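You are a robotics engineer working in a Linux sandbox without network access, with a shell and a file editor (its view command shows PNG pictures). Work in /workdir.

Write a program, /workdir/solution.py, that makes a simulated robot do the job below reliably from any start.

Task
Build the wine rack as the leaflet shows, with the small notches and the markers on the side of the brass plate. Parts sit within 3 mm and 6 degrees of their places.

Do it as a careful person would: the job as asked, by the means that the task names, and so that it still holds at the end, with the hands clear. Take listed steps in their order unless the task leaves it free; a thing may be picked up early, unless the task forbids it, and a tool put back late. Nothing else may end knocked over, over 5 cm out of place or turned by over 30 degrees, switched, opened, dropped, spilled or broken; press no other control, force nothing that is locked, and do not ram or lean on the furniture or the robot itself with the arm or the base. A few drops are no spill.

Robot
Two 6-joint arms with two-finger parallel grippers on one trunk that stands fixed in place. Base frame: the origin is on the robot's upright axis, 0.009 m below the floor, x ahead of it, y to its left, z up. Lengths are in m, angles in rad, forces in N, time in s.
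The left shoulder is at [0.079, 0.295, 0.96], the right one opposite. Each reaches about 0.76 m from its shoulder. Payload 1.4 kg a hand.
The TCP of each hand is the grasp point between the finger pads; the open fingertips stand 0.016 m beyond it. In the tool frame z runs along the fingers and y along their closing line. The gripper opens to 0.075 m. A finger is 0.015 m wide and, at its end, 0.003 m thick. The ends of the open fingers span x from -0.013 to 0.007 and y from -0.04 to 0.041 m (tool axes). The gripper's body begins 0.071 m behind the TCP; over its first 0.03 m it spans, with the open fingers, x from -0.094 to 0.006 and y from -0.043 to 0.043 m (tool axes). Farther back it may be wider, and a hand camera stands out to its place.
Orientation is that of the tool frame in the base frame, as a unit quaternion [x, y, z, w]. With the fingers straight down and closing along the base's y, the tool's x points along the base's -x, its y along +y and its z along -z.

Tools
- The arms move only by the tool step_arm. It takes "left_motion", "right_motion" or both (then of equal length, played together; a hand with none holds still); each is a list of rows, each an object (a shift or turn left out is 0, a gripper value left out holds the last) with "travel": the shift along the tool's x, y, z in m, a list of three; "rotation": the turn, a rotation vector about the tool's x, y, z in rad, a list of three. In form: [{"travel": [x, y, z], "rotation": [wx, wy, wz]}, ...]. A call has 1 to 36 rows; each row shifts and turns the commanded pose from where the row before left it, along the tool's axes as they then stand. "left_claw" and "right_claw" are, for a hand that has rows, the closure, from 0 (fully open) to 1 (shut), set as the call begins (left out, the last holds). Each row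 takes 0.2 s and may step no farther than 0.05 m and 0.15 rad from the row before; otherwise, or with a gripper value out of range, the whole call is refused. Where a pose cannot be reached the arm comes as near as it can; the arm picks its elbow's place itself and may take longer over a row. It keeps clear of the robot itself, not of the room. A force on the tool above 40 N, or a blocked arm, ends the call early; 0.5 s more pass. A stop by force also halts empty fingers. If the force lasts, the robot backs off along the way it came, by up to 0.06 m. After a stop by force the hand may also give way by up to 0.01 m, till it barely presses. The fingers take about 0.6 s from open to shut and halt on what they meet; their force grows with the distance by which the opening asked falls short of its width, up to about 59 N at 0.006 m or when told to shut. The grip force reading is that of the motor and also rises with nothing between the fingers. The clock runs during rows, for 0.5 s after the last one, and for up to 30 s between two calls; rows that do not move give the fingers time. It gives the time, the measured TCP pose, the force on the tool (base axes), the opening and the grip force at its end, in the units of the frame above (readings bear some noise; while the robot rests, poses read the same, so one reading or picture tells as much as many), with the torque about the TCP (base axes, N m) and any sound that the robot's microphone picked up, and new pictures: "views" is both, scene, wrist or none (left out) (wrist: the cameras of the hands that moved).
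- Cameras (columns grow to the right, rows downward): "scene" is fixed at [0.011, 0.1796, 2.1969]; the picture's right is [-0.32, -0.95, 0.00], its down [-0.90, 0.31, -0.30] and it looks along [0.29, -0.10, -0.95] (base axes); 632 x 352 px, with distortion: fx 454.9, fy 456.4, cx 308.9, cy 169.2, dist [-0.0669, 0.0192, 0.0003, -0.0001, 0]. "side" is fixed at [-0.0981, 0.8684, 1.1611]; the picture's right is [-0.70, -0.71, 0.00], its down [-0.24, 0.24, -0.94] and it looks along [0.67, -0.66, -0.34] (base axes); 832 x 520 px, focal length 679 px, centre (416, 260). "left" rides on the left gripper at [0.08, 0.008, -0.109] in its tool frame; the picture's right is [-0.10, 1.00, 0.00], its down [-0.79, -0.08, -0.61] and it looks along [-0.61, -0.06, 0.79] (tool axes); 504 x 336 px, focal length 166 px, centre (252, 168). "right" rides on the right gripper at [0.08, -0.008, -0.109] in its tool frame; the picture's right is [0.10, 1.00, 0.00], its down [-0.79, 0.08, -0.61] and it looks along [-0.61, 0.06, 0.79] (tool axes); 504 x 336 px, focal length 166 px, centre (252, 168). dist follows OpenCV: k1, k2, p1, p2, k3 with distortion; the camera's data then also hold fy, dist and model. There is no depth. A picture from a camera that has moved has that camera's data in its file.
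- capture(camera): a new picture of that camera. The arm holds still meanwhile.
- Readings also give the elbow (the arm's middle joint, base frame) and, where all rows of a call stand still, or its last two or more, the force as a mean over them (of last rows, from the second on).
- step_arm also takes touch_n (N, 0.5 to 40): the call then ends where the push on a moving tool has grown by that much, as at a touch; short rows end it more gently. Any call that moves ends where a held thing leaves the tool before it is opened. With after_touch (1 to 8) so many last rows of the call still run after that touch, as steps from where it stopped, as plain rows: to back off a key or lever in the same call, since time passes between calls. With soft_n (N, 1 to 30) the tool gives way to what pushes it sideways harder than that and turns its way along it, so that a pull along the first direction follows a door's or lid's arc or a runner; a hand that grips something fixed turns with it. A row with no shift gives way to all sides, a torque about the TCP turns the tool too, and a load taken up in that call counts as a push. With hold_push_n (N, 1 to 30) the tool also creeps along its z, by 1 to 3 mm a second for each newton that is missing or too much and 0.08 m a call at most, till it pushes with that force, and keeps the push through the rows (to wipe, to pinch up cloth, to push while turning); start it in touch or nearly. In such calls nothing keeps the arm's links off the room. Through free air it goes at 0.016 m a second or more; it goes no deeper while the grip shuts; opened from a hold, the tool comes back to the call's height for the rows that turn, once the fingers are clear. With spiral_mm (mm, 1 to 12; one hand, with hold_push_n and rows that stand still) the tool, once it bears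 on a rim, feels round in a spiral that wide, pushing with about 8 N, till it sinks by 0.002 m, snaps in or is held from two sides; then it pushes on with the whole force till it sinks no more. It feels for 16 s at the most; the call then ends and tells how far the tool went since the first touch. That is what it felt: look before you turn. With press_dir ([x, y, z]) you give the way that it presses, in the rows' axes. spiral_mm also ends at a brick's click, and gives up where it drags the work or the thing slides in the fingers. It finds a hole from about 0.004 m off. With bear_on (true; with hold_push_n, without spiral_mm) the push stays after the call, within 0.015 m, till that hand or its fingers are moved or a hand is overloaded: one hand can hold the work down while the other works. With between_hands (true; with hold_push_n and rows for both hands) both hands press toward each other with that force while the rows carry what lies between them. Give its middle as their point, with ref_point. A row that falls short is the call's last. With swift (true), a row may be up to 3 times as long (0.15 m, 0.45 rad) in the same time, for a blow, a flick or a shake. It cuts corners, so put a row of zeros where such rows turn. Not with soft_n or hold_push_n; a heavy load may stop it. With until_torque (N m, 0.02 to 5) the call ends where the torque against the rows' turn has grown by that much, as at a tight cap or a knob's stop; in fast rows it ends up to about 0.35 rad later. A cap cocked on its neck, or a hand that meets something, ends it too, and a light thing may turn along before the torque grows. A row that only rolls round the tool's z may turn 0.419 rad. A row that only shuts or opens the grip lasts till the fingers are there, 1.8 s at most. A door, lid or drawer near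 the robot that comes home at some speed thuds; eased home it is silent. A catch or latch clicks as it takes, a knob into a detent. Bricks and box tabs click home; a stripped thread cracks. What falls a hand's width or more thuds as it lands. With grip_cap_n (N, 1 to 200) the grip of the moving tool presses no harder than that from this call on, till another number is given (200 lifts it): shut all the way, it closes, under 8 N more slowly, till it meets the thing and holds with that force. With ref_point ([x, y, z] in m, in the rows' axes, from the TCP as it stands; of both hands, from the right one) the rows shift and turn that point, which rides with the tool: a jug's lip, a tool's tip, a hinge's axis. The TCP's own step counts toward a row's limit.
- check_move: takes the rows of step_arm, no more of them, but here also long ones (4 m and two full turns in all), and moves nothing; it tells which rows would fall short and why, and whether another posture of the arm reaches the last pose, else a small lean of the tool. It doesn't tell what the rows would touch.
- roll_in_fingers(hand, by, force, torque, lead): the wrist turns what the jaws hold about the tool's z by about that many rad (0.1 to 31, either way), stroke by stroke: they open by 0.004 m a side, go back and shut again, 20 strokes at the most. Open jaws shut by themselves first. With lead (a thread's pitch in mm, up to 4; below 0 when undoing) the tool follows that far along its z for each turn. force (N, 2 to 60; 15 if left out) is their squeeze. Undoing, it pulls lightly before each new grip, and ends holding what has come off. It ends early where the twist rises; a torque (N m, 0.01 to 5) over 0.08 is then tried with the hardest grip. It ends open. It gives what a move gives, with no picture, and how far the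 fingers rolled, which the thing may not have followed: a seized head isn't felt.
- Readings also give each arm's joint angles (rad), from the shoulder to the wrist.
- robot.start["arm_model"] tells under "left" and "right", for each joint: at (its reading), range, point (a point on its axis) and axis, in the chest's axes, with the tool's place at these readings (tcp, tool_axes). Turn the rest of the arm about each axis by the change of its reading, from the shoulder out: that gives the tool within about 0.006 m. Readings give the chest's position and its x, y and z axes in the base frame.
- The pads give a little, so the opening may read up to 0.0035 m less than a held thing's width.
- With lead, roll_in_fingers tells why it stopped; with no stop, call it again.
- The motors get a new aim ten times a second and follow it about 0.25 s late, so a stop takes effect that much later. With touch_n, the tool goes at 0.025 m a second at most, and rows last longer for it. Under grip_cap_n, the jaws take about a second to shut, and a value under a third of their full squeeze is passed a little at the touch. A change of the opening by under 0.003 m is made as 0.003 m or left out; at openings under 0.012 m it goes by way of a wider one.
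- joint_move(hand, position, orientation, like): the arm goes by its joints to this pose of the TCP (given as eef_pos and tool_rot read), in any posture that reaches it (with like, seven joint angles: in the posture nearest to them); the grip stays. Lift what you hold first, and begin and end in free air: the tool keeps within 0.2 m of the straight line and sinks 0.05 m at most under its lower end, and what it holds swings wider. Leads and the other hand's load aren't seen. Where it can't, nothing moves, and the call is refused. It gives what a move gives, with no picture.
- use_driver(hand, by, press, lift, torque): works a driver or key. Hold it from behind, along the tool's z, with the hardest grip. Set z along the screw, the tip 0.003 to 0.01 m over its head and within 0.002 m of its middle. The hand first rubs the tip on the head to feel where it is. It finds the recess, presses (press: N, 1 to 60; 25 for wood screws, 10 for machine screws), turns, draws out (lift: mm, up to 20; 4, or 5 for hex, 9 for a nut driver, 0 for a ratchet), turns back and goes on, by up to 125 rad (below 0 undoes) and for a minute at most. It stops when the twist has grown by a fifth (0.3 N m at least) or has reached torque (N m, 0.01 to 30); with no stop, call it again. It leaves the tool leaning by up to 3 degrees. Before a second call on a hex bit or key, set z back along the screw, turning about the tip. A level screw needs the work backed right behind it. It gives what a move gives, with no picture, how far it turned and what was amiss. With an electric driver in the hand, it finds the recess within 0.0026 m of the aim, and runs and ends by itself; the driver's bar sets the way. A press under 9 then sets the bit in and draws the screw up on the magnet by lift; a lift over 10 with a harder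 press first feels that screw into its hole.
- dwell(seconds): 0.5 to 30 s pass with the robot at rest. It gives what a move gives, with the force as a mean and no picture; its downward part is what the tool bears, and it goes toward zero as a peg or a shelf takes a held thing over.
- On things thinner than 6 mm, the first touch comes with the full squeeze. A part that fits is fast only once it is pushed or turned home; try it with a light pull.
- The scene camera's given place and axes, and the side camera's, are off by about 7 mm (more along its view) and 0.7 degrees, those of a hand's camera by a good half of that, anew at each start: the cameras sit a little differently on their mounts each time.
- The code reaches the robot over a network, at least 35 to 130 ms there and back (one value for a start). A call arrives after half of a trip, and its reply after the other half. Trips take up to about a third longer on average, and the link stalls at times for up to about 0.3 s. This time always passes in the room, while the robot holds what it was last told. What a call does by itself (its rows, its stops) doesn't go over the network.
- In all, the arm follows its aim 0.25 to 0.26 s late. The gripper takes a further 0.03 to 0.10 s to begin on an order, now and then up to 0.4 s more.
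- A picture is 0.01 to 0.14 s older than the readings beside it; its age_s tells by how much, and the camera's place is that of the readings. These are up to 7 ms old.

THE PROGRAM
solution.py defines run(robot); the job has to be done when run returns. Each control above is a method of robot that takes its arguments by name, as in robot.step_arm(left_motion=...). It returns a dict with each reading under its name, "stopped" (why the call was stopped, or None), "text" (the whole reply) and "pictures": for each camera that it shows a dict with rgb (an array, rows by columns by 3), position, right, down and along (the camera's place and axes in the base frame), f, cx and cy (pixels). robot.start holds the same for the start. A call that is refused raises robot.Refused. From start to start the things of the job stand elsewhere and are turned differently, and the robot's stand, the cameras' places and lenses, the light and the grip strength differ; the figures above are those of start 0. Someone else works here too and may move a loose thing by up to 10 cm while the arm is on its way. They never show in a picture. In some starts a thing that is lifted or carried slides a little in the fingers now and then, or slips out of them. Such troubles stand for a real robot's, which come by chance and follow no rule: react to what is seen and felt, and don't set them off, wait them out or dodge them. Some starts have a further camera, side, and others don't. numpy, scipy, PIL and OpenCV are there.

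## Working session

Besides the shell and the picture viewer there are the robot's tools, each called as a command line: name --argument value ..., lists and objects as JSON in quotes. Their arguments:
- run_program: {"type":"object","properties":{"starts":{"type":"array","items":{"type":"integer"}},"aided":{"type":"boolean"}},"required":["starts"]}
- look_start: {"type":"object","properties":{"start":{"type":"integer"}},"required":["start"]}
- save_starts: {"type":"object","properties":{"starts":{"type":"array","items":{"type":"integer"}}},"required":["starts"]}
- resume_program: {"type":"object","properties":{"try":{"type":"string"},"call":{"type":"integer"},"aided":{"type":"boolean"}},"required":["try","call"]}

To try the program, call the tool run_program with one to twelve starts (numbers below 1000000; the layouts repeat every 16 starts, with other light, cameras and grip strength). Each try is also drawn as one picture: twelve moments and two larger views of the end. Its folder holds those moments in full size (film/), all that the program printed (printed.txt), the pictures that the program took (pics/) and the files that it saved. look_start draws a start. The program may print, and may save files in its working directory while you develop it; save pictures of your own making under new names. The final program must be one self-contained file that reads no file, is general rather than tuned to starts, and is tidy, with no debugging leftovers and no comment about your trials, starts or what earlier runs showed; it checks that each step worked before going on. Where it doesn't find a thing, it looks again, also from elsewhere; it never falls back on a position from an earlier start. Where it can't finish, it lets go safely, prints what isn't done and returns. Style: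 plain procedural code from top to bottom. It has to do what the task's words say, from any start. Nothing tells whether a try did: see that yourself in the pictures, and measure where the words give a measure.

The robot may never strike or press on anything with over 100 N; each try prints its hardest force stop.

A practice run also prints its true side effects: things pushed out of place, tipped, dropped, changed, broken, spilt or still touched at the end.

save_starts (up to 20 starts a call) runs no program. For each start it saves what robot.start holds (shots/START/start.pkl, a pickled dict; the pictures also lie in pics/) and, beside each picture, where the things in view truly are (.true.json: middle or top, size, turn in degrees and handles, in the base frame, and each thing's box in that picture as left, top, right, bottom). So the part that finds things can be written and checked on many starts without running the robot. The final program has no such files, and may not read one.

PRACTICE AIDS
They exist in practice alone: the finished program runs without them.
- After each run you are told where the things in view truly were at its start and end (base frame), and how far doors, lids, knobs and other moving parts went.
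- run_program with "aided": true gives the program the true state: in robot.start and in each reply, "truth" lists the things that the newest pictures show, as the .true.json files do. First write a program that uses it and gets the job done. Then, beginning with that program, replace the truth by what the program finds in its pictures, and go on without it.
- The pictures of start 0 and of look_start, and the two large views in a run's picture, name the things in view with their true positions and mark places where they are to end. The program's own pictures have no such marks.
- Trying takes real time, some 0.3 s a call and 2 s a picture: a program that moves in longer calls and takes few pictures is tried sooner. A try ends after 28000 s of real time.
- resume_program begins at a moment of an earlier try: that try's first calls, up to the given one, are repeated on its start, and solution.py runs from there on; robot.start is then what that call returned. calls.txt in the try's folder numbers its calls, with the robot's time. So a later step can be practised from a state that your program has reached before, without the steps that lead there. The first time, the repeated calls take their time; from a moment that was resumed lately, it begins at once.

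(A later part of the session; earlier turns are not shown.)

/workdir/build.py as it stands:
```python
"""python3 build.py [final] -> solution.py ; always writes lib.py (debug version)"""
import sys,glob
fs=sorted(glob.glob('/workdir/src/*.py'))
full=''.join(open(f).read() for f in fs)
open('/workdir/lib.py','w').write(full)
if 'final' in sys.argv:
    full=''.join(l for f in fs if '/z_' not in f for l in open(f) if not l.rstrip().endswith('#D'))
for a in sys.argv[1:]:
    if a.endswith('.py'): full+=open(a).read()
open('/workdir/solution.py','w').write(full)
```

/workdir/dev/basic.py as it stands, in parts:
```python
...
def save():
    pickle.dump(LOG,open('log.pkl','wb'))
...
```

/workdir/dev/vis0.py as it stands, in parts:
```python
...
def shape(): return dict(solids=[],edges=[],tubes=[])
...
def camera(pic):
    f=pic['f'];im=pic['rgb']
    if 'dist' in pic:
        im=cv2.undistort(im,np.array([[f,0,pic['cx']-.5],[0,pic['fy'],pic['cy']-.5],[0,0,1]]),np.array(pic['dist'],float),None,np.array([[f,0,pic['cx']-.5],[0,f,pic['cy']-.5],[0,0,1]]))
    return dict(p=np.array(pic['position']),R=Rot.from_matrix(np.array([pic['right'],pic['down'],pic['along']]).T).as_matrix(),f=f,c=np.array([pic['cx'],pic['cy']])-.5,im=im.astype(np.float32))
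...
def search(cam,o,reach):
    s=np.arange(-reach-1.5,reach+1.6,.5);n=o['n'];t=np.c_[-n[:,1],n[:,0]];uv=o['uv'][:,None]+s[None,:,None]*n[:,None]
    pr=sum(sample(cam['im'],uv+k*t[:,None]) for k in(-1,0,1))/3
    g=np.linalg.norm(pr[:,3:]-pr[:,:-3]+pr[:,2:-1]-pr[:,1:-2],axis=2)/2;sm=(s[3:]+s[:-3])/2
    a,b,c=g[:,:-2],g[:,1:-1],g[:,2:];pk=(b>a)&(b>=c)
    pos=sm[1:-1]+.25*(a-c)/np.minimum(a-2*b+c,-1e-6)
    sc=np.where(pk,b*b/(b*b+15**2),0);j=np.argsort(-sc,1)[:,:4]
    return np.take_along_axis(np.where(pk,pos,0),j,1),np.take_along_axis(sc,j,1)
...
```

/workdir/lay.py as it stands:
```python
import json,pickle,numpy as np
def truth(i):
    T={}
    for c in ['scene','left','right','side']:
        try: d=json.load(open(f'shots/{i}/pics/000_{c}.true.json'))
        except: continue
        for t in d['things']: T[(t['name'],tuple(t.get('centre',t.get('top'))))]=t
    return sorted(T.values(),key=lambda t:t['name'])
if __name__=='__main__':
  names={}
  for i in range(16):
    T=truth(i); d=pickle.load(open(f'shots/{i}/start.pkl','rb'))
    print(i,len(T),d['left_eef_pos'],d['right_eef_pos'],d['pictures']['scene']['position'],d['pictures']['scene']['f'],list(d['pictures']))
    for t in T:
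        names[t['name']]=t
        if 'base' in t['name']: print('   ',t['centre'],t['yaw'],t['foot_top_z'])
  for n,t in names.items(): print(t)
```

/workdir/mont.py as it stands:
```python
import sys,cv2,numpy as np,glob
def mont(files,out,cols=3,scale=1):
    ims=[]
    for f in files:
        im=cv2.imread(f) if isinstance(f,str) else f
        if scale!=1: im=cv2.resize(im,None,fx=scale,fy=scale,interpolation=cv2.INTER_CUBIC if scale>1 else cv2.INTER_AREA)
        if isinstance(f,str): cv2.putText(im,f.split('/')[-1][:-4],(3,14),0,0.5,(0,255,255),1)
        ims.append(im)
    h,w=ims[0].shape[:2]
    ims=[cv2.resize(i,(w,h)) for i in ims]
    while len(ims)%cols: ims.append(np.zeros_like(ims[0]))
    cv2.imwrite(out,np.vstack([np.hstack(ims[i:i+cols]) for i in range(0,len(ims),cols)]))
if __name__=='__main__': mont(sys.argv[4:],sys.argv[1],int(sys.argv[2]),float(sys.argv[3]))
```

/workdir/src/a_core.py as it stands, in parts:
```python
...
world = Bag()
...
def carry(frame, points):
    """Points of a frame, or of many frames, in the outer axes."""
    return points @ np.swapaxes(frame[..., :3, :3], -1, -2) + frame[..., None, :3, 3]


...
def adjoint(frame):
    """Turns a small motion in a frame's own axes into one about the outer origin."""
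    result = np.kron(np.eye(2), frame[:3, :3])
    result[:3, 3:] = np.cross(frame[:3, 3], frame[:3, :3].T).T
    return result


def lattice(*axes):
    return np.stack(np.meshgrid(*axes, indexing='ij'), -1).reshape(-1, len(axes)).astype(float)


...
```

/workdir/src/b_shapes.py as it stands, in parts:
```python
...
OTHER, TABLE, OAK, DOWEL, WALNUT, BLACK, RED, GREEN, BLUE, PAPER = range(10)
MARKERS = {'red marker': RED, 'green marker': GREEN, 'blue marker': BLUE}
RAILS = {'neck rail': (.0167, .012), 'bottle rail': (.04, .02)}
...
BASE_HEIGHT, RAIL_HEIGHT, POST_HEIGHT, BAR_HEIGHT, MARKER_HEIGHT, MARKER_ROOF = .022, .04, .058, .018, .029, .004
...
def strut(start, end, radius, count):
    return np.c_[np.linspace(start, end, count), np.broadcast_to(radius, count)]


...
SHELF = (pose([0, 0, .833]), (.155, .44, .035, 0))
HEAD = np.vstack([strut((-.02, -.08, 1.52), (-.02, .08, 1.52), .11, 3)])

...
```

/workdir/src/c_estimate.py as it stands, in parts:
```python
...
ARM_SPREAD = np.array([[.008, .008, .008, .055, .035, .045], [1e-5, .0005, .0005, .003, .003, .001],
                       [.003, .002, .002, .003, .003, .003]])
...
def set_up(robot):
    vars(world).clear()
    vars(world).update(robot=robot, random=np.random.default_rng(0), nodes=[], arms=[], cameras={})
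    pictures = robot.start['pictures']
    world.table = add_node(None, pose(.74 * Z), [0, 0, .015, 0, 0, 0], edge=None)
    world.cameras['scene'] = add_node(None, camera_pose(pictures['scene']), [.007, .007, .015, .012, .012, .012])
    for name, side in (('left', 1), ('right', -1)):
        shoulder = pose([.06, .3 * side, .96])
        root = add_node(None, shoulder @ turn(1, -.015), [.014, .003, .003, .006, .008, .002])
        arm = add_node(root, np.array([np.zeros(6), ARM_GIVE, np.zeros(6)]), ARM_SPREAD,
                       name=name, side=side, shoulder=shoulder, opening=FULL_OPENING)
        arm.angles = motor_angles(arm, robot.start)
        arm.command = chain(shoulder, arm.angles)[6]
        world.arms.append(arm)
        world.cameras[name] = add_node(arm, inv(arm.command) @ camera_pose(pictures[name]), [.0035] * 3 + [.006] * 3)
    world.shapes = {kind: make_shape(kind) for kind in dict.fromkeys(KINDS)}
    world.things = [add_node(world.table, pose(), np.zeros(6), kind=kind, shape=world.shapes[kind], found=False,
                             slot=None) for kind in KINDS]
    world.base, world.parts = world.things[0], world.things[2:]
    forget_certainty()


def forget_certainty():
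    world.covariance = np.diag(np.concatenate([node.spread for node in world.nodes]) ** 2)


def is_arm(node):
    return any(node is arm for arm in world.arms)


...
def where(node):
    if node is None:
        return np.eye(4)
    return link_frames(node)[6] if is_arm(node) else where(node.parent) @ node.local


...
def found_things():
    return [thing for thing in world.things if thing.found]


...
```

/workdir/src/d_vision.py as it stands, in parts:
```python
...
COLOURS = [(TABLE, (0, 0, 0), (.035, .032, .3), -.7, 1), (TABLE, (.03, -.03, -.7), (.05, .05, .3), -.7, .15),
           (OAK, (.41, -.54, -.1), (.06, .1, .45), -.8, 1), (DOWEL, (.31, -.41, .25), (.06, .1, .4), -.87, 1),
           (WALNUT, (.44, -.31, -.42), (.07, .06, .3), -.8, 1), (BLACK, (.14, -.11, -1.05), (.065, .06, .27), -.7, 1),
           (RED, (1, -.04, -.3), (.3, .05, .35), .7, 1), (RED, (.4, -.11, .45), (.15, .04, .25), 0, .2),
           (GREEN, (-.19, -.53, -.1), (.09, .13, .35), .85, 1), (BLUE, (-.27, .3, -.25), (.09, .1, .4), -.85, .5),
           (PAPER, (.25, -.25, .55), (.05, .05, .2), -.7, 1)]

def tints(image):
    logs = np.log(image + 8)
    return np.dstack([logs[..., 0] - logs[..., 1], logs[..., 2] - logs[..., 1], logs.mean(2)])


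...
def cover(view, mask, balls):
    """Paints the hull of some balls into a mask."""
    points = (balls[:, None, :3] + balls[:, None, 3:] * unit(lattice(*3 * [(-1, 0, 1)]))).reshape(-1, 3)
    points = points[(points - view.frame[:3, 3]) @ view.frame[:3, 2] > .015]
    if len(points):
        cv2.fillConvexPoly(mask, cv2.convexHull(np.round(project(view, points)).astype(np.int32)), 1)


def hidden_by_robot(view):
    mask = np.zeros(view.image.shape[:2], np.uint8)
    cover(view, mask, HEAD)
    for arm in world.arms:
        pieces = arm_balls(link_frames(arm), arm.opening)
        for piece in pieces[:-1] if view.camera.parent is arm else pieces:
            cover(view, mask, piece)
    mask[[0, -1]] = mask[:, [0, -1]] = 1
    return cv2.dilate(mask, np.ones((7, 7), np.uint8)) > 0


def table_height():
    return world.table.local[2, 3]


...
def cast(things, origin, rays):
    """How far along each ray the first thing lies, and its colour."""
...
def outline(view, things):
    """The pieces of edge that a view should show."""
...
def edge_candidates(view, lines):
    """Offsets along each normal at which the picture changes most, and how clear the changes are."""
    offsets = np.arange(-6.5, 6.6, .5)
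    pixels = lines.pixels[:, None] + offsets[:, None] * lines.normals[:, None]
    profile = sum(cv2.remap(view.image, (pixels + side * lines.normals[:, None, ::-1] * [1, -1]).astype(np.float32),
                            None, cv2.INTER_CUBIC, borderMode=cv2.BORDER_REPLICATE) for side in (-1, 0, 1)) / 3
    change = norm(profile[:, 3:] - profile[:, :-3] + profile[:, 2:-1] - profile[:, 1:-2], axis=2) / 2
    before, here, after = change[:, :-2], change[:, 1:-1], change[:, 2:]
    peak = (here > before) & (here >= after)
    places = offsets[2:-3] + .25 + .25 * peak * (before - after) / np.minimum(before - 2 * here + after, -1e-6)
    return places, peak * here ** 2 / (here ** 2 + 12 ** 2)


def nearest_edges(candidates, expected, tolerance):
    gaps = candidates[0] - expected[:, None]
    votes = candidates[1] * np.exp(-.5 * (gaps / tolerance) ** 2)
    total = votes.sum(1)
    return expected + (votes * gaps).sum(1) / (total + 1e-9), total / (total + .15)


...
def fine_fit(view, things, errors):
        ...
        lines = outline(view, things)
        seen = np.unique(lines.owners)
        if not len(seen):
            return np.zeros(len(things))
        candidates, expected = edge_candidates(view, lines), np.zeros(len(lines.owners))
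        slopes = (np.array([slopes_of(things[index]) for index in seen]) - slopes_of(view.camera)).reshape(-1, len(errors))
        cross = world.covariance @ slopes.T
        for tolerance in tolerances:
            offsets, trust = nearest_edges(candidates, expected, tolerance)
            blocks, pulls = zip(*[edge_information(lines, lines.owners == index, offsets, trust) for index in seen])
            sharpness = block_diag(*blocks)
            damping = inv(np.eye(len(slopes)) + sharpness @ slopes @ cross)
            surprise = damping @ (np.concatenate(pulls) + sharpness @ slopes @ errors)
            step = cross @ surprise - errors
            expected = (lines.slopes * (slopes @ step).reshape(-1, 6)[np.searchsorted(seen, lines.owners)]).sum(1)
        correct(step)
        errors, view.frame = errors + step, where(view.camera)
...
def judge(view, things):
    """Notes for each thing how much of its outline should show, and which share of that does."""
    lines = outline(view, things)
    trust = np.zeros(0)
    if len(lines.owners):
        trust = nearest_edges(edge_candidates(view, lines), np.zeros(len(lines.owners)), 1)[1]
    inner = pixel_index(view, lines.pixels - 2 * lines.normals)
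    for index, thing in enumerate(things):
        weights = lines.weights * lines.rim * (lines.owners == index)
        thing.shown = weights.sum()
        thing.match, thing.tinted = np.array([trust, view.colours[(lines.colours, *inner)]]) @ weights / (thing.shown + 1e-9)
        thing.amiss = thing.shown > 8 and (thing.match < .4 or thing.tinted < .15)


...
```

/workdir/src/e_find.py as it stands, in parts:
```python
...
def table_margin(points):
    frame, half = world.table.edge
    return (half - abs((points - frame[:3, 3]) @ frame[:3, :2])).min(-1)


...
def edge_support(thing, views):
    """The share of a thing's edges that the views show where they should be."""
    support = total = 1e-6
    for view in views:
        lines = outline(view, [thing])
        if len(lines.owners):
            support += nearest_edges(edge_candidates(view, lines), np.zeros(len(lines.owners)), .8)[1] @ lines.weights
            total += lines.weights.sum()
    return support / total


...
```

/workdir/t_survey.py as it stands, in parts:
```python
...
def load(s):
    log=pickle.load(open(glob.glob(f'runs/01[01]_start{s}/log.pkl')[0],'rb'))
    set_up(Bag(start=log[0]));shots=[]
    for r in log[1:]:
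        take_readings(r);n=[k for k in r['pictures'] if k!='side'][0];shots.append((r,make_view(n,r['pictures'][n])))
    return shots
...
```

View /workdir/v/s20.png

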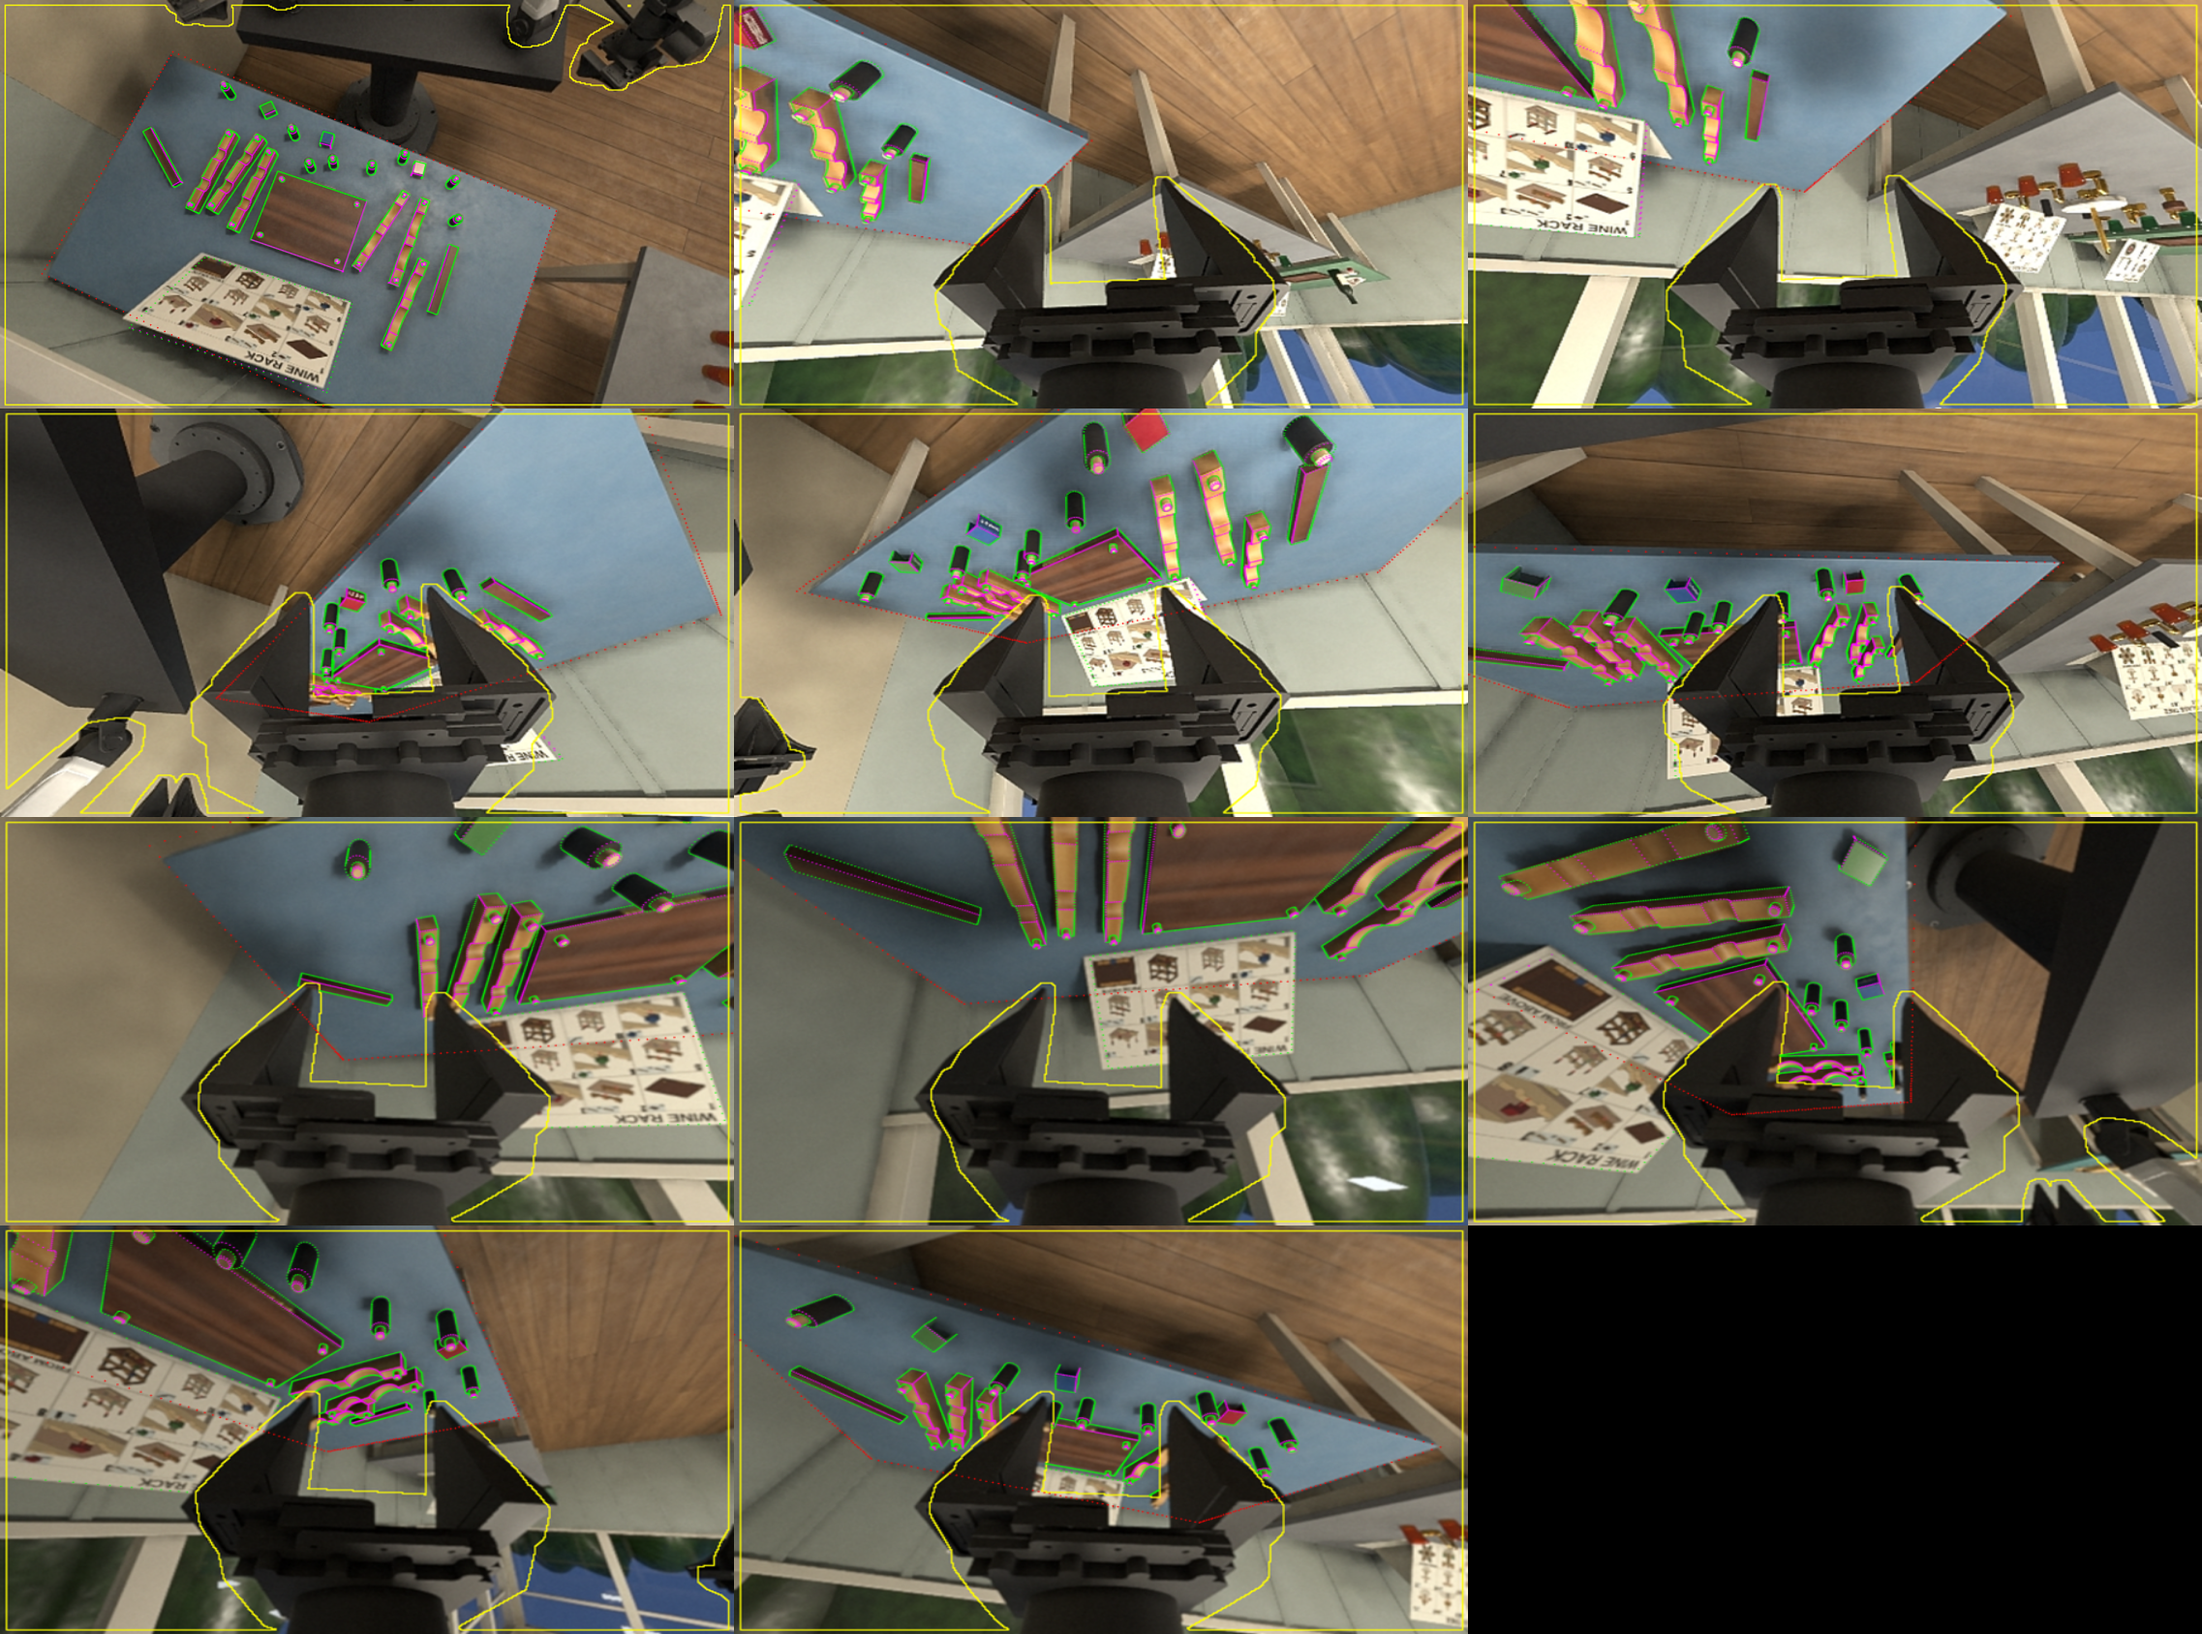

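```bash
cd /workdir && (python3 t_survey.py 16 17 18 19 21 22 23 > v/o1.txt 2>&1 & python3 t_survey.py 24 25 26 27 28 29 30 31 > v/o2.txt 2>&1; wait; cat v/o1.txt v/o2.txt)
```

```text
16 27s missing [] med [-8.7  1.   1.1] max 2.1 table [0.7029 1.1988]  [-0.1207 -0.0944 -0.0856  0.082   0.0826  0.087 ] 8
17 26s missing [] med [-10.4  -4.   -0.1] max 4.9 table [0.7029 1.1999]  [-0.0895 -0.0853 -0.0751  0.0914  0.099   0.1174] 19
18 22s missing [] med [3.2 4.7 0.5] max 3.5 table [1.2014 0.7046]  [-0.0794 -0.0673 -0.0545  0.0804  0.0868  0.0868] 6
19 28s missing [] med [-25.7  -1.9   0.2] max 1.7 table [0.6981 1.1998]  [-0.1376 -0.118  -0.1157  0.0742  0.1012  0.1133] 8
21 38s missing [] med [-21.1   8.5   1.5] max 177.9 table [1.1996 0.7006]  [-0.1439 -0.1305 -0.1169  0.0864  0.099   0.125 ] 26
22 28s missing [] med [-1.9  3.3 -0.8] max 2.7 table [1.2067 0.7018]  [-0.0966 -0.095  -0.0946  0.06    0.0941  0.1037] 11
23 25s missing [] med [-1.7 -3.7  2.7] max 7.0 table [0.702  1.2043]  [-0.1028 -0.082  -0.0797  0.094   0.0954  0.1146] 12
24 43s missing [] med [33.4 12.6 -1.2] max 609.1 table [1.1979 0.7062]  [-0.1293 -0.1279 -0.1124  0.0719  0.0723  0.0818] 43
25 40s missing [] med [-12.4   6.3   4.2] max 352.4 table [1.2002 0.7001]  [-0.1392 -0.1228 -0.1113  0.051   0.0916  0.1076] 30
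26 21s missing [] med [-13.4   6.7   4. ] max 2.9 table [1.1978 0.7005]  [-0.1038 -0.0896 -0.0783  0.0659  0.0663  0.1429] 6
27 18s missing [] med [-6.8  4.  -3.9] max 1.9 table [1.1987 0.7021]  [-0.1215 -0.1    -0.0948  0.0684  0.0694  0.0903] 0
28 26s missing [] med [-10.3  -7.4   3. ] max 134.5 table [1.1977 0.697 ]  [-0.1288 -0.1035 -0.0919  0.0598  0.0964  0.1043] 17
29 30s missing [] med [10.2  2.3  3.6] max 12.4 table [1.196 0.698]  [-0.164  -0.1291 -0.0969  0.0773  0.0907  0.1195] 30
30 23s missing [] med [-10.9   5.8  -1.8] max 3.6 table [1.2   0.694]  [-0.1189 -0.1117 -0.1049  0.0804  0.0838  0.1458] 12
31 29s missing [] med [-11.3  12.4   6.6] max 5.7 table [0.6953 1.1889]  [-0.1192 -0.094  -0.0787  0.0518  0.0747  0.1025] 24
```

```bash
cd /workdir && for s in 21 24 25 28; do grep "detect post" v/survey$s.txt | tail -n 3; done
cat > t_col.py <<'EOF'
from t_survey import *
def restore(s):
    w,shots=pickle.load(open(f'v/world{s}.pkl','rb'));vars(world).clear();vars(world).update(w);return shots
if __name__=='__main__':
  D=[]
  for s in range(16,32):
    shots=restore(s)
    for r,v in shots:
        px=world.random.uniform(0,v.size,(12000,2)).astype(int);px=px[~v.hidden[px[:,1],px[:,0]]];L=[]
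        for d in [(0,0),(1.5,0),(-1.5,0),(0,1.5),(0,-1.5)]:
            ray=np.c_[(px+d-v.centre)/v.focal,np.ones(len(px))]@v.frame[:3,:3].T;t,c=cast(found_things(),v.frame[:3,3],ray)
            k=(table_height()-v.frame[2,3])/ray[:,2];m=table_margin(v.frame[:3,3]+ray*k[:,None]);c[(c==0)&(k>0)&(m>.02)]=TABLE;c[(c==0)&(k>0)&(m>-.05)]=-1;L.append(c)
        L=np.array(L);ok=(L==L[0]).all(0)&(L[0]>=0)&((L[0]>1)|(world.random.random(len(px))<.1));t=(tints(cv2.GaussianBlur(v.image,(0,0),.5))-v.camera.table_tint)[px[:,1],px[:,0]]
        D.append(np.c_[L[0],t,np.full(len(px),s),np.full(len(px),v.camera.parent is None),v.colours[:,px[:,1],px[:,0]].T][ok])
    print(s,[c.table_tint.round(2) for c in world.cameras.values()])
  D=np.vstack(D);np.save('v/col.npy',D)
  for c in range(10):
    d=D[D[:,0]==c];print(c,len(d),np.percentile(d[:,1:4],[5,50,95],axis=0).T.round(2).tolist(),d[:,6:].mean(0).round(2))
  ims=[]
  cols=[(128,128,128),(255,200,100),(0,160,255),(150,230,255),(30,60,130),(0,0,0),(0,0,255),(0,200,0),(255,0,0),(255,0,255)]
  for f in [lambda d:(d[:,1]*300+200,d[:,2]*300+350),lambda d:((d[:,1]-d[:,2])*200+250,-d[:,3]*180+220)]:
    im=np.full((600,700,3),255,np.uint8)
    for c in [0,9,1,2,3,4,5,6,7,8]:
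        d=D[D[:,0]==c];d=d[world.random.integers(len(d),size=6000)];x,y=f(d);im[np.clip(y,0,599).astype(int),np.clip(x,0,699).astype(int)]=cols[c]
    ims.append(im)
  mont(ims,'v/a.png',2)
EOF
python3 t_col.py
```

```text
[0] detect post 0.5162 [ 0.4017 -0.3676  0.7335]
[0] detect post 0.5268 [0.2705 0.2669 0.7335]
[0] detect post 0.4684 [0.4542 0.4143 0.7335]
[0] detect post 0.6303 [ 0.2711 -0.168   0.7475]
[0] detect post 0.6181 [ 0.1502 -0.4134  0.7475]
[0] detect post 0.6366 [ 0.1864 -0.1711  0.7475]
[0] detect post 0.6224 [ 0.3032 -0.4205  0.7417]
[0] detect post 0.6209 [ 0.1241 -0.2952  0.7417]
[0] detect post 0.5882 [ 0.1243 -0.4013  0.7417]
[0] detect post 0.5579 [ 0.2232 -0.1317  0.7347]
[0] detect post 0.5514 [ 0.1194 -0.4602  0.7347]
[0] detect post 0.4586 [0.4646 0.5412 0.7347]
16 [array([-0.1 ,  0.05,  4.6 ], dtype=float32), array([-0.09,  0.05,  4.5 ], dtype=float32), array([-0.1 ,  0.06,  4.63], dtype=float32)]
17 [array([-0.14,  0.06,  4.75], dtype=float32), array([-0.15,  0.07,  4.7 ], dtype=float32), array([-0.13,  0.05,  4.68], dtype=float32)]
18 [array([-0.15,  0.09,  4.66], dtype=float32), array([-0.09,  0.05,  4.6 ], dtype=float32), array([-0.1 ,  0.06,  4.64], dtype=float32)]
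19 [array([-0.15,  0.08,  4.58], dtype=float32), array([-0.14,  0.06,  4.6 ], dtype=float32), array([-0.14,  0.07,  4.49], dtype=float32)]
20 [array([-0.08,  0.03,  4.84], dtype=float32), array([-0.15,  0.09,  4.93], dtype=float32), array([-0.14,  0.07,  4.75], dtype=float32)]
21 [array([-0.08,  0.05,  4.85], dtype=float32), array([-0.13,  0.08,  4.81], dtype=float32), array([-0.14,  0.08,  4.78], dtype=float32)]
22 [array([-0.07,  0.08,  4.73], dtype=float32), array([-0.09,  0.07,  4.6 ], dtype=float32), array([-0.09,  0.08,  4.64], dtype=float32)]
23 [array([-0.1 ,  0.04,  4.68], dtype=float32), array([-0.13,  0.06,  4.59], dtype=float32), array([-0.11,  0.06,  4.75], dtype=float32)]
24 [array([-0.11,  0.06,  4.69], dtype=float32), array([-0.12,  0.01,  4.7 ], dtype=float32), array([-0.12,  0.04,  4.71], dtype=float32)]
25 [array([-0.12,  0.07,  4.66], dtype=float32), array([-0.14,  0.07,  4.76], dtype=float32), array([-0.12,  0.06,  4.76], dtype=float32)]
26 [array([-0.18,  0.13,  4.52], dtype=float32), array([-0.16,  0.12,  4.46], dtype=float32), array([-0.16,  0.12,  4.57], dtype=float32)]
27 [array([-0.17,  0.1 ,  4.61], dtype=float32), array([-0.19,  0.12,  4.51], dtype=float32), array([-0.16,  0.13,  4.77], dtype=float32)]
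28 [array([-0.13,  0.12,  4.68], dtype=float32), array([-0.15,  0.14,  4.64], dtype=float32), array([-0.15,  0.12,  4.69], dtype=float32)]
29 [array([-0.12,  0.04,  4.66], dtype=float32), array([-0.12,  0.05,  4.64], dtype=float32), array([-0.14,  0.05,  4.67], dtype=float32)]
30 [array([-0.11,  0.07,  4.75], dtype=float32), array([-0.09,  0.07,  4.69], dtype=float32), array([-0.08,  0.05,  4.77], dtype=float32)]
31 [array([-0.13,  0.12,  4.71], dtype=float32), array([-0.16,  0.13,  4.66], dtype=float32), array([-0.22,  0.16,  4.62], dtype=float32)]
0 79682 [[-0.0, 0.18, 0.4], [-0.46, -0.22, -0.14], [-0.93, 0.07, 0.5]] [0.08 0.01 0.27 0.3  0.02 0.1  0.03 0.05 0.   0.35]
1 37500 [[-0.03, -0.0, 0.08], [-0.06, -0.0, 0.02], [-0.54, 0.01, 0.31]] [0.   0.94 0.01 0.01 0.   0.03 0.   0.   0.   0.02]
2 57349 [[0.36, 0.44, 0.53], [-0.69, -0.57, -0.4], [-1.01, -0.07, 0.4]] [0.05 0.   0.86 0.6  0.03 0.01 0.   0.   0.   0.  ]
3 3638 [[0.27, 0.34, 0.46], [-0.64, -0.45, -0.34], [-0.66, 0.17, 0.62]] [0.02 0.   0.76 0.76 0.01 0.01 0.   0.   0.   0.06]
4 65902 [[0.35, 0.48, 0.54], [-0.42, -0.34, -0.21], [-0.99, -0.38, -0.13]] [0.03 0.01 0.01 0.01 0.93 0.02 0.01 0.   0.   0.  ]
5 9153 [[0.04, 0.17, 0.28], [-0.25, -0.12, -0.01], [-1.59, -1.16, -0.59]] [0.03 0.04 0.03 0.03 0.03 0.85 0.01 0.   0.   0.  ]
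6 1886 [[0.32, 1.09, 1.36], [-0.15, -0.03, 0.07], [-1.15, -0.35, 0.08]] [0.13 0.   0.   0.   0.03 0.01 0.83 0.   0.   0.  ]
7 1774 [[-0.26, -0.2, 0.02], [-0.67, -0.56, -0.24], [-1.0, -0.17, 0.14]] [0.1  0.   0.   0.   0.   0.01 0.01 0.88 0.   0.  ]
8 1613 [[-0.25, -0.17, 0.1], [-0.0, 0.25, 0.3], [-1.05, -0.25, 0.05]] [0.1  0.07 0.01 0.01 0.   0.04 0.01 0.   0.76 0.01]
9 117310 [[0.14, 0.2, 0.43], [-0.38, -0.21, -0.17], [-0.53, 0.52, 0.77]] [0.02 0.02 0.15 0.18 0.07 0.01 0.01 0.   0.   0.68]
```

View /workdir/v/a.png

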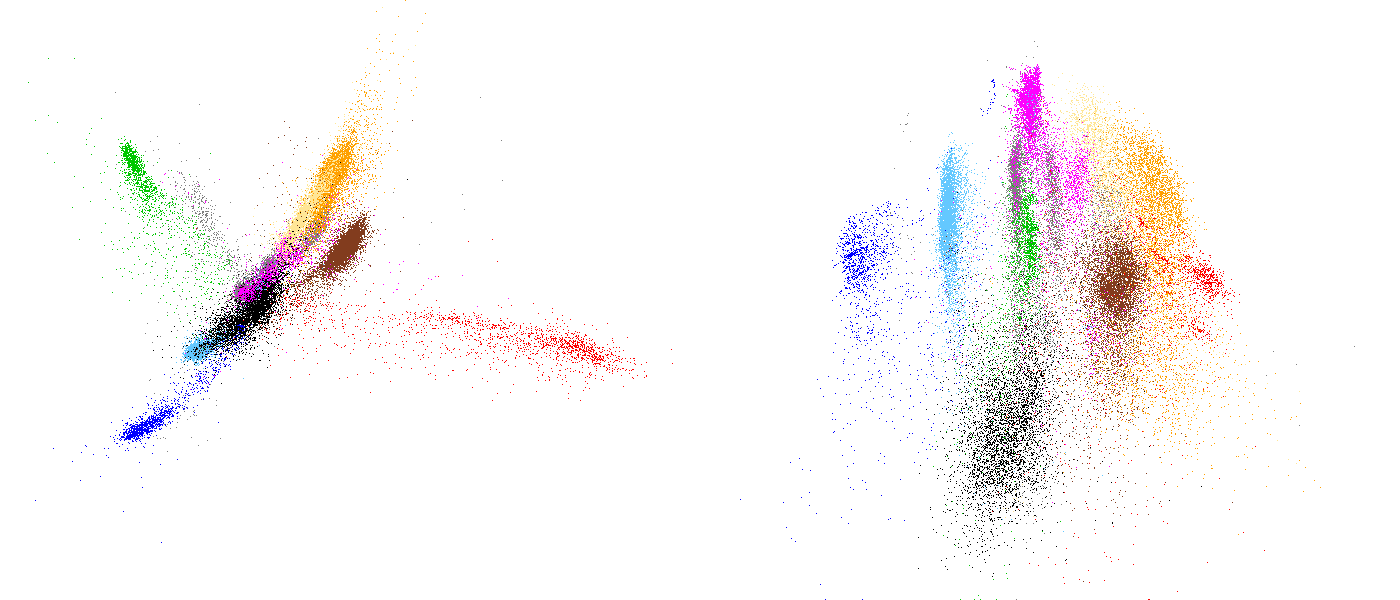

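```bash
cd /workdir && cat > ed.py <<'EOF'
"""edit helper: ed(old,new) finds the one src file containing old"""
import glob
def ed(old,new):
    hits=[(f,open(f).read()) for f in sorted(glob.glob('/workdir/src/*.py'))];n=sum(s.count(old) for f,s in hits)
    if n!=1: print('EDIT FAILED',n,repr(old[:70]));return
    for f,s in hits:
        if old in s: open(f,'w').write(s.replace(old,new))
def fn(new):
    """replace the top-level function(s) of the same name"""
    import re
    for part in re.split(r'\n\n\n(?=def )',new.strip('\n')):
        name=re.match(r'def (\w+)',part).group(1)
        for f in sorted(glob.glob('/workdir/src/*.py')):
            s=open(f).read();m=re.search(r'^def '+name+r'\(.*?(?=\n\n\n|\n?\Z)',s,re.S|re.M)
            if m: open(f,'w').write(s[:m.start()]+part+s[m.end():]);last=(f,part);break
        else:
            f,p=last;s=open(f).read();open(f,'w').write(s.replace(p,p+'\n\n\n'+part));last=(f,part);print('added',name)
def rm(*names):
    import re
    for name in names:
        for f in sorted(glob.glob('/workdir/src/*.py')):
            s=open(f).read();m=re.search(r'^def '+name+r'\(.*?(\n\n\n|\Z)',s,re.S|re.M)
            if m: open(f,'w').write((s[:m.start()]+s[m.end():]).rstrip('\n')+'\n')
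EOF
cat > sh.py <<'EOF'
"""python3 sh.py name... : show functions"""
import sys,re,glob
s=''.join(open(f).read() for f in sorted(glob.glob('/workdir/src/*.py')))
for n in sys.argv[1:]: print(re.search(r'^def '+n+r'\(.*?(?=\n\n\n|\n?\Z)',s,re.S|re.M).group(0)+'\n')
EOF
python3 - <<'EOF'
from ed import *
ed("(OAK, (.41, -.54, -.1), (.06, .1, .45), -.8, 1), (DOWEL, (.31, -.41, .25),","(OAK, (.43, -.56, -.2), (.06, .1, .45), -.8, 1), (DOWEL, (.33, -.43, .2),")
ed("(WALNUT, (.44, -.31, -.42), (.07, .06, .3), -.8, 1), (BLACK, (.14, -.11, -1.05)","(WALNUT, (.45, -.32, -.45), (.07, .06, .3), -.8, 1), (BLACK, (.16, -.12, -1.1)")
ed("(BLUE, (-.27, .3, -.25), (.09, .1, .4), -.85, .5)","(BLUE, (-.17, .24, -.3), (.07, .06, .35), -.85, 1)")
ed("(PAPER, (.25, -.25, .55)","(PAPER, (.19, -.21, .55)")
ed("""HEAD = np.vstack([strut((-.02, -.08, 1.52), (-.02, .08, 1.52), .11, 3)])""",
"""TRUNK = [strut((-.02, -.08, 1.52), (-.02, .08, 1.52), .11, 3), strut((-.05, 0, .87), (-.05, 0, 1.5), .05, 5),
         lattice((-.155, 0, .1, .155), np.linspace(-.44, .44, 9), (.8, .866), (.012,))]""")
ed("""    cover(view, mask, HEAD)
""","""    for piece in TRUNK:
        cover(view, mask, piece)
""")
ed("[0, 0, .015, 0, 0, 0], edge=None","[.03, .03, .015, 0, 0, .02], edge=None")
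ed("[.014, .003, .003, .006, .008, .002]","[.005, .003, .003, .006, .008, .002]")
fn('''
def forget_certainty():
    spread = np.diag(np.concatenate([node.spread for node in world.nodes]))
    for arm in world.arms:
        spread[arm.parent.span.start, arm.span.start + 3] = .24 * ARM_SPREAD[0, 3]  # the wrist errs about the TCP
    world.covariance = spread @ spread.T
''')
EOF
python3 build.py
cat > t_geo.py <<'EOF'
from t_col import *
for kinds in (['leaflet'],['top bar'],list(MARKERS),['base'],['post'],list(RAILS)):
  out=[]
  for s in [16,18,19,20,22,26,27,30]:
    shots=restore(s)
    for t in world.things:
        if t.kind not in kinds: continue
        A=[];C=[];W=[];T=where(t)
        for r,v in shots:
            o=outline(v,[t])
            if not len(o.owners): continue
            k=o.colours==t.shape.colour;g=o.slopes[:,:3]@T[:3,:3];xl=carry(inv(T),o.points);h=xl[k,2].max() if t.kind!='leaflet' and k.any() else .26
            h={'leaflet':.26,'top bar':BAR_HEIGHT,'base':.0214,'post':.058}.get(t.kind,.029 if t.kind in MARKERS else .04)
            A.append(np.c_[(o.slopes@adjoint(T))[:,[0,1,5]],g[:,:2]*xl[:,:2]/t.shape.high[:2]/2,g[:,2]*xl[:,2]/h,g[:,2]*(1-xl[:,2]/h)][k]);c=edge_candidates(v,o);C.append(np.array(c)[:,k]);W.append(o.weights[k])
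        A=np.vstack(A);C=np.concatenate(C,1);W=np.hstack(W);x=np.zeros(7)
        for tol in (4,4,3,3,2,2,1.5,1,1,.8,.8)[0 if t.kind=='leaflet' else 5:]:
            off,tr=nearest_edges(C,A@x,tol);x=np.linalg.solve(A.T*(W*tr)@A+1e-2*np.eye(7),A.T*(W*tr)@off)
        out.append(np.r_[x[3:]*1000,tr@W/W.sum()])
  print(kinds,np.median(out,0).round(2),(np.subtract(*np.percentile(out,[75,25],axis=0))/1.35).round(2))
EOF
python3 t_geo.py
```

```text
['leaflet'] [-6.14 -0.22  1.22  1.22  0.79] [ 4.01 10.05  1.82  3.32  0.13]
['top bar'] [-0.74 -0.25  0.29 -0.55  0.84] [0.9  0.21 0.47 0.94 0.02]
['red marker', 'green marker', 'blue marker'] [-0.08 -0.12 -0.38  1.1   0.82] [0.49 0.42 1.06 1.8  0.03]
['base'] [-1.12 -1.81 -0.52  2.97  0.81] [0.14 0.57 0.48 0.69 0.02]
['post'] [-0.85 -0.83  0.17  2.06  0.83] [0.46 0.4  1.11 1.15 0.02]
['neck rail', 'bottle rail'] [-1.17 -0.08 -0.14  0.27  0.82] [0.62 0.39 0.8  0.86 0.02]
```

```bash
cd /workdir && cat > t_bias.py <<'EOF'
from t_col import *
R={}
for s in [16,17,18,19,20,22,23,26,27,30]:
    shots=restore(s)
    for r,v in shots[1:]:
        o=outline(v,[t for t in world.things if t.kind in('post','top bar')]);im=v.image
        for g in (1,2.2):
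            v.image=((im/100)**g*100/g).astype(np.float32)
            off,tr=nearest_edges(edge_candidates(v,o),np.zeros(len(o.rim)),1);sc=norm(o.slopes[:,:3],axis=1)/1000;z=o.points[:,2]-table_height()
            for nm,k in (('post',(o.colours==BLACK)&(z>.01)&(z<.055)),('peg',(o.colours==DOWEL)&(z>.06))):
                k=k&o.rim&(tr>.6);R.setdefault((nm,g),[]).append(np.c_[off,sc,0*sc+s+.5*(v.camera is world.cameras['left'])][k])
for k,d in R.items():
    d=np.vstack(d);print(k,[np.median(d[(d[:,1]>a)&(d[:,1]<b),0]).round(2) for a,b in((0,.35),(.35,.5),(.5,.7),(.7,2))],np.array([np.median(d[d[:,2]==c,0]) for c in np.unique(d[:,2])]).round(2))
EOF
python3 t_bias.py
```

```text
Traceback (most recent call last):
  File "/workdir/t_bias.py", line 9, in <module>
    off,tr=nearest_edges(edge_candidates(v,o),np.zeros(len(o.rim)),1);sc=norm(o.slopes[:,:3],axis=1)/1000;z=o.points[:,2]-table_height()
                         ~~~~~~~~~~~~~~~^^^^^
  File "/workdir/lib.py", line 613, in edge_candidates
    profile = sum(cv2.remap(view.image, (pixels + side * lines.normals[:, None, ::-1] * [1, -1]).astype(np.float32),
              ~~~^^^^^^^^^^^^^^^^^^^^^^^^^^^^^^^^^^^^^^^^^^^^^^^^^^^^^^^^^^^^^^^^^^^^^^^^^^^^^^^^^^^^^^^^^^^^^^^^^^^
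  File "/workdir/lib.py", line 613, in <genexpr>
    profile = sum(cv2.remap(view.image, (pixels + side * lines.normals[:, None, ::-1] * [1, -1]).astype(np.float32),
                  ~~~~~~~~~^^^^^^^^^^^^^^^^^^^^^^^^^^^^^^^^^^^^^^^^^^^^^^^^^^^^^^^^^^^^^^^^^^^^^^^^^^^^^^^^^^^^^^^^^
cv2.error: OpenCV(4.12.0) /io/opencv/modules/imgproc/src/imgwarp.cpp:1703: error: (-215:Assertion failed) !_map1.empty() in function 'remap'
```

```bash
cd /workdir && python3 - <<'EOF'
from ed import *
ed("""    offsets = np.arange(-6.5, 6.6, .5)
""","""    if not len(lines.pixels):
        return np.zeros((2, 0, 1))
    offsets = np.arange(-6.5, 6.6, .5)
""")
ed("""    trust = np.zeros(0)
    if len(lines.owners):
        trust = nearest""","""    trust = nearest""")
ed("""        if len(lines.owners):
            support += nearest_edges(edge_candidates(view, lines), np.zeros(len(lines.owners)), .8)[1] @ lines.weights
            total += lines.weights.sum()""","""        support += nearest_edges(edge_candidates(view, lines), np.zeros(len(lines.owners)), .8)[1] @ lines.weights
        total += lines.weights.sum()""")
EOF
python3 build.py; python3 t_bias.py
```

```text
('post', 1) [np.float64(-0.22), np.float64(-0.18), np.float64(-0.18), np.float64(-0.18)] [-0.12 -0.06 -0.2  -0.2  -0.02 -0.25 -0.19 -0.53 -0.47 -0.03 -0.08 -0.15 -0.11 -0.04 -0.09 -0.45 -0.39 -0.21 -0.11 -0.44]
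('peg', 1) [np.float64(-0.15), np.float64(-0.06), np.float64(-0.03), np.float64(-0.04)] [-0.05  0.01 -0.07 -0.37 -0.16 -0.29 -0.05 -0.07  0.16 -0.09  0.01  0.01  0.06 -0.12 -0.1  -0.09  0.03 -0.08 -0.05  0.21]
('post', 2.2) [np.float64(0.03), np.float64(0.03), np.float64(0.04), np.float64(0.04)] [ 0.06  0.07  0.02  0.01  0.12 -0.07  0.04 -0.13 -0.07  0.13  0.1   0.06  0.11  0.09  0.06 -0.04 -0.04  0.02  0.08 -0.05]
('peg', 2.2) [np.float64(-0.22), np.float64(-0.19), np.float64(-0.21), np.float64(-0.24)] [-0.15 -0.1  -0.25 -0.5  -0.24 -0.45 -0.18 -0.37 -0.08 -0.18 -0.15 -0.15 -0.08 -0.25 -0.23 -0.42 -0.1  -0.24 -0.14 -0.16]
```

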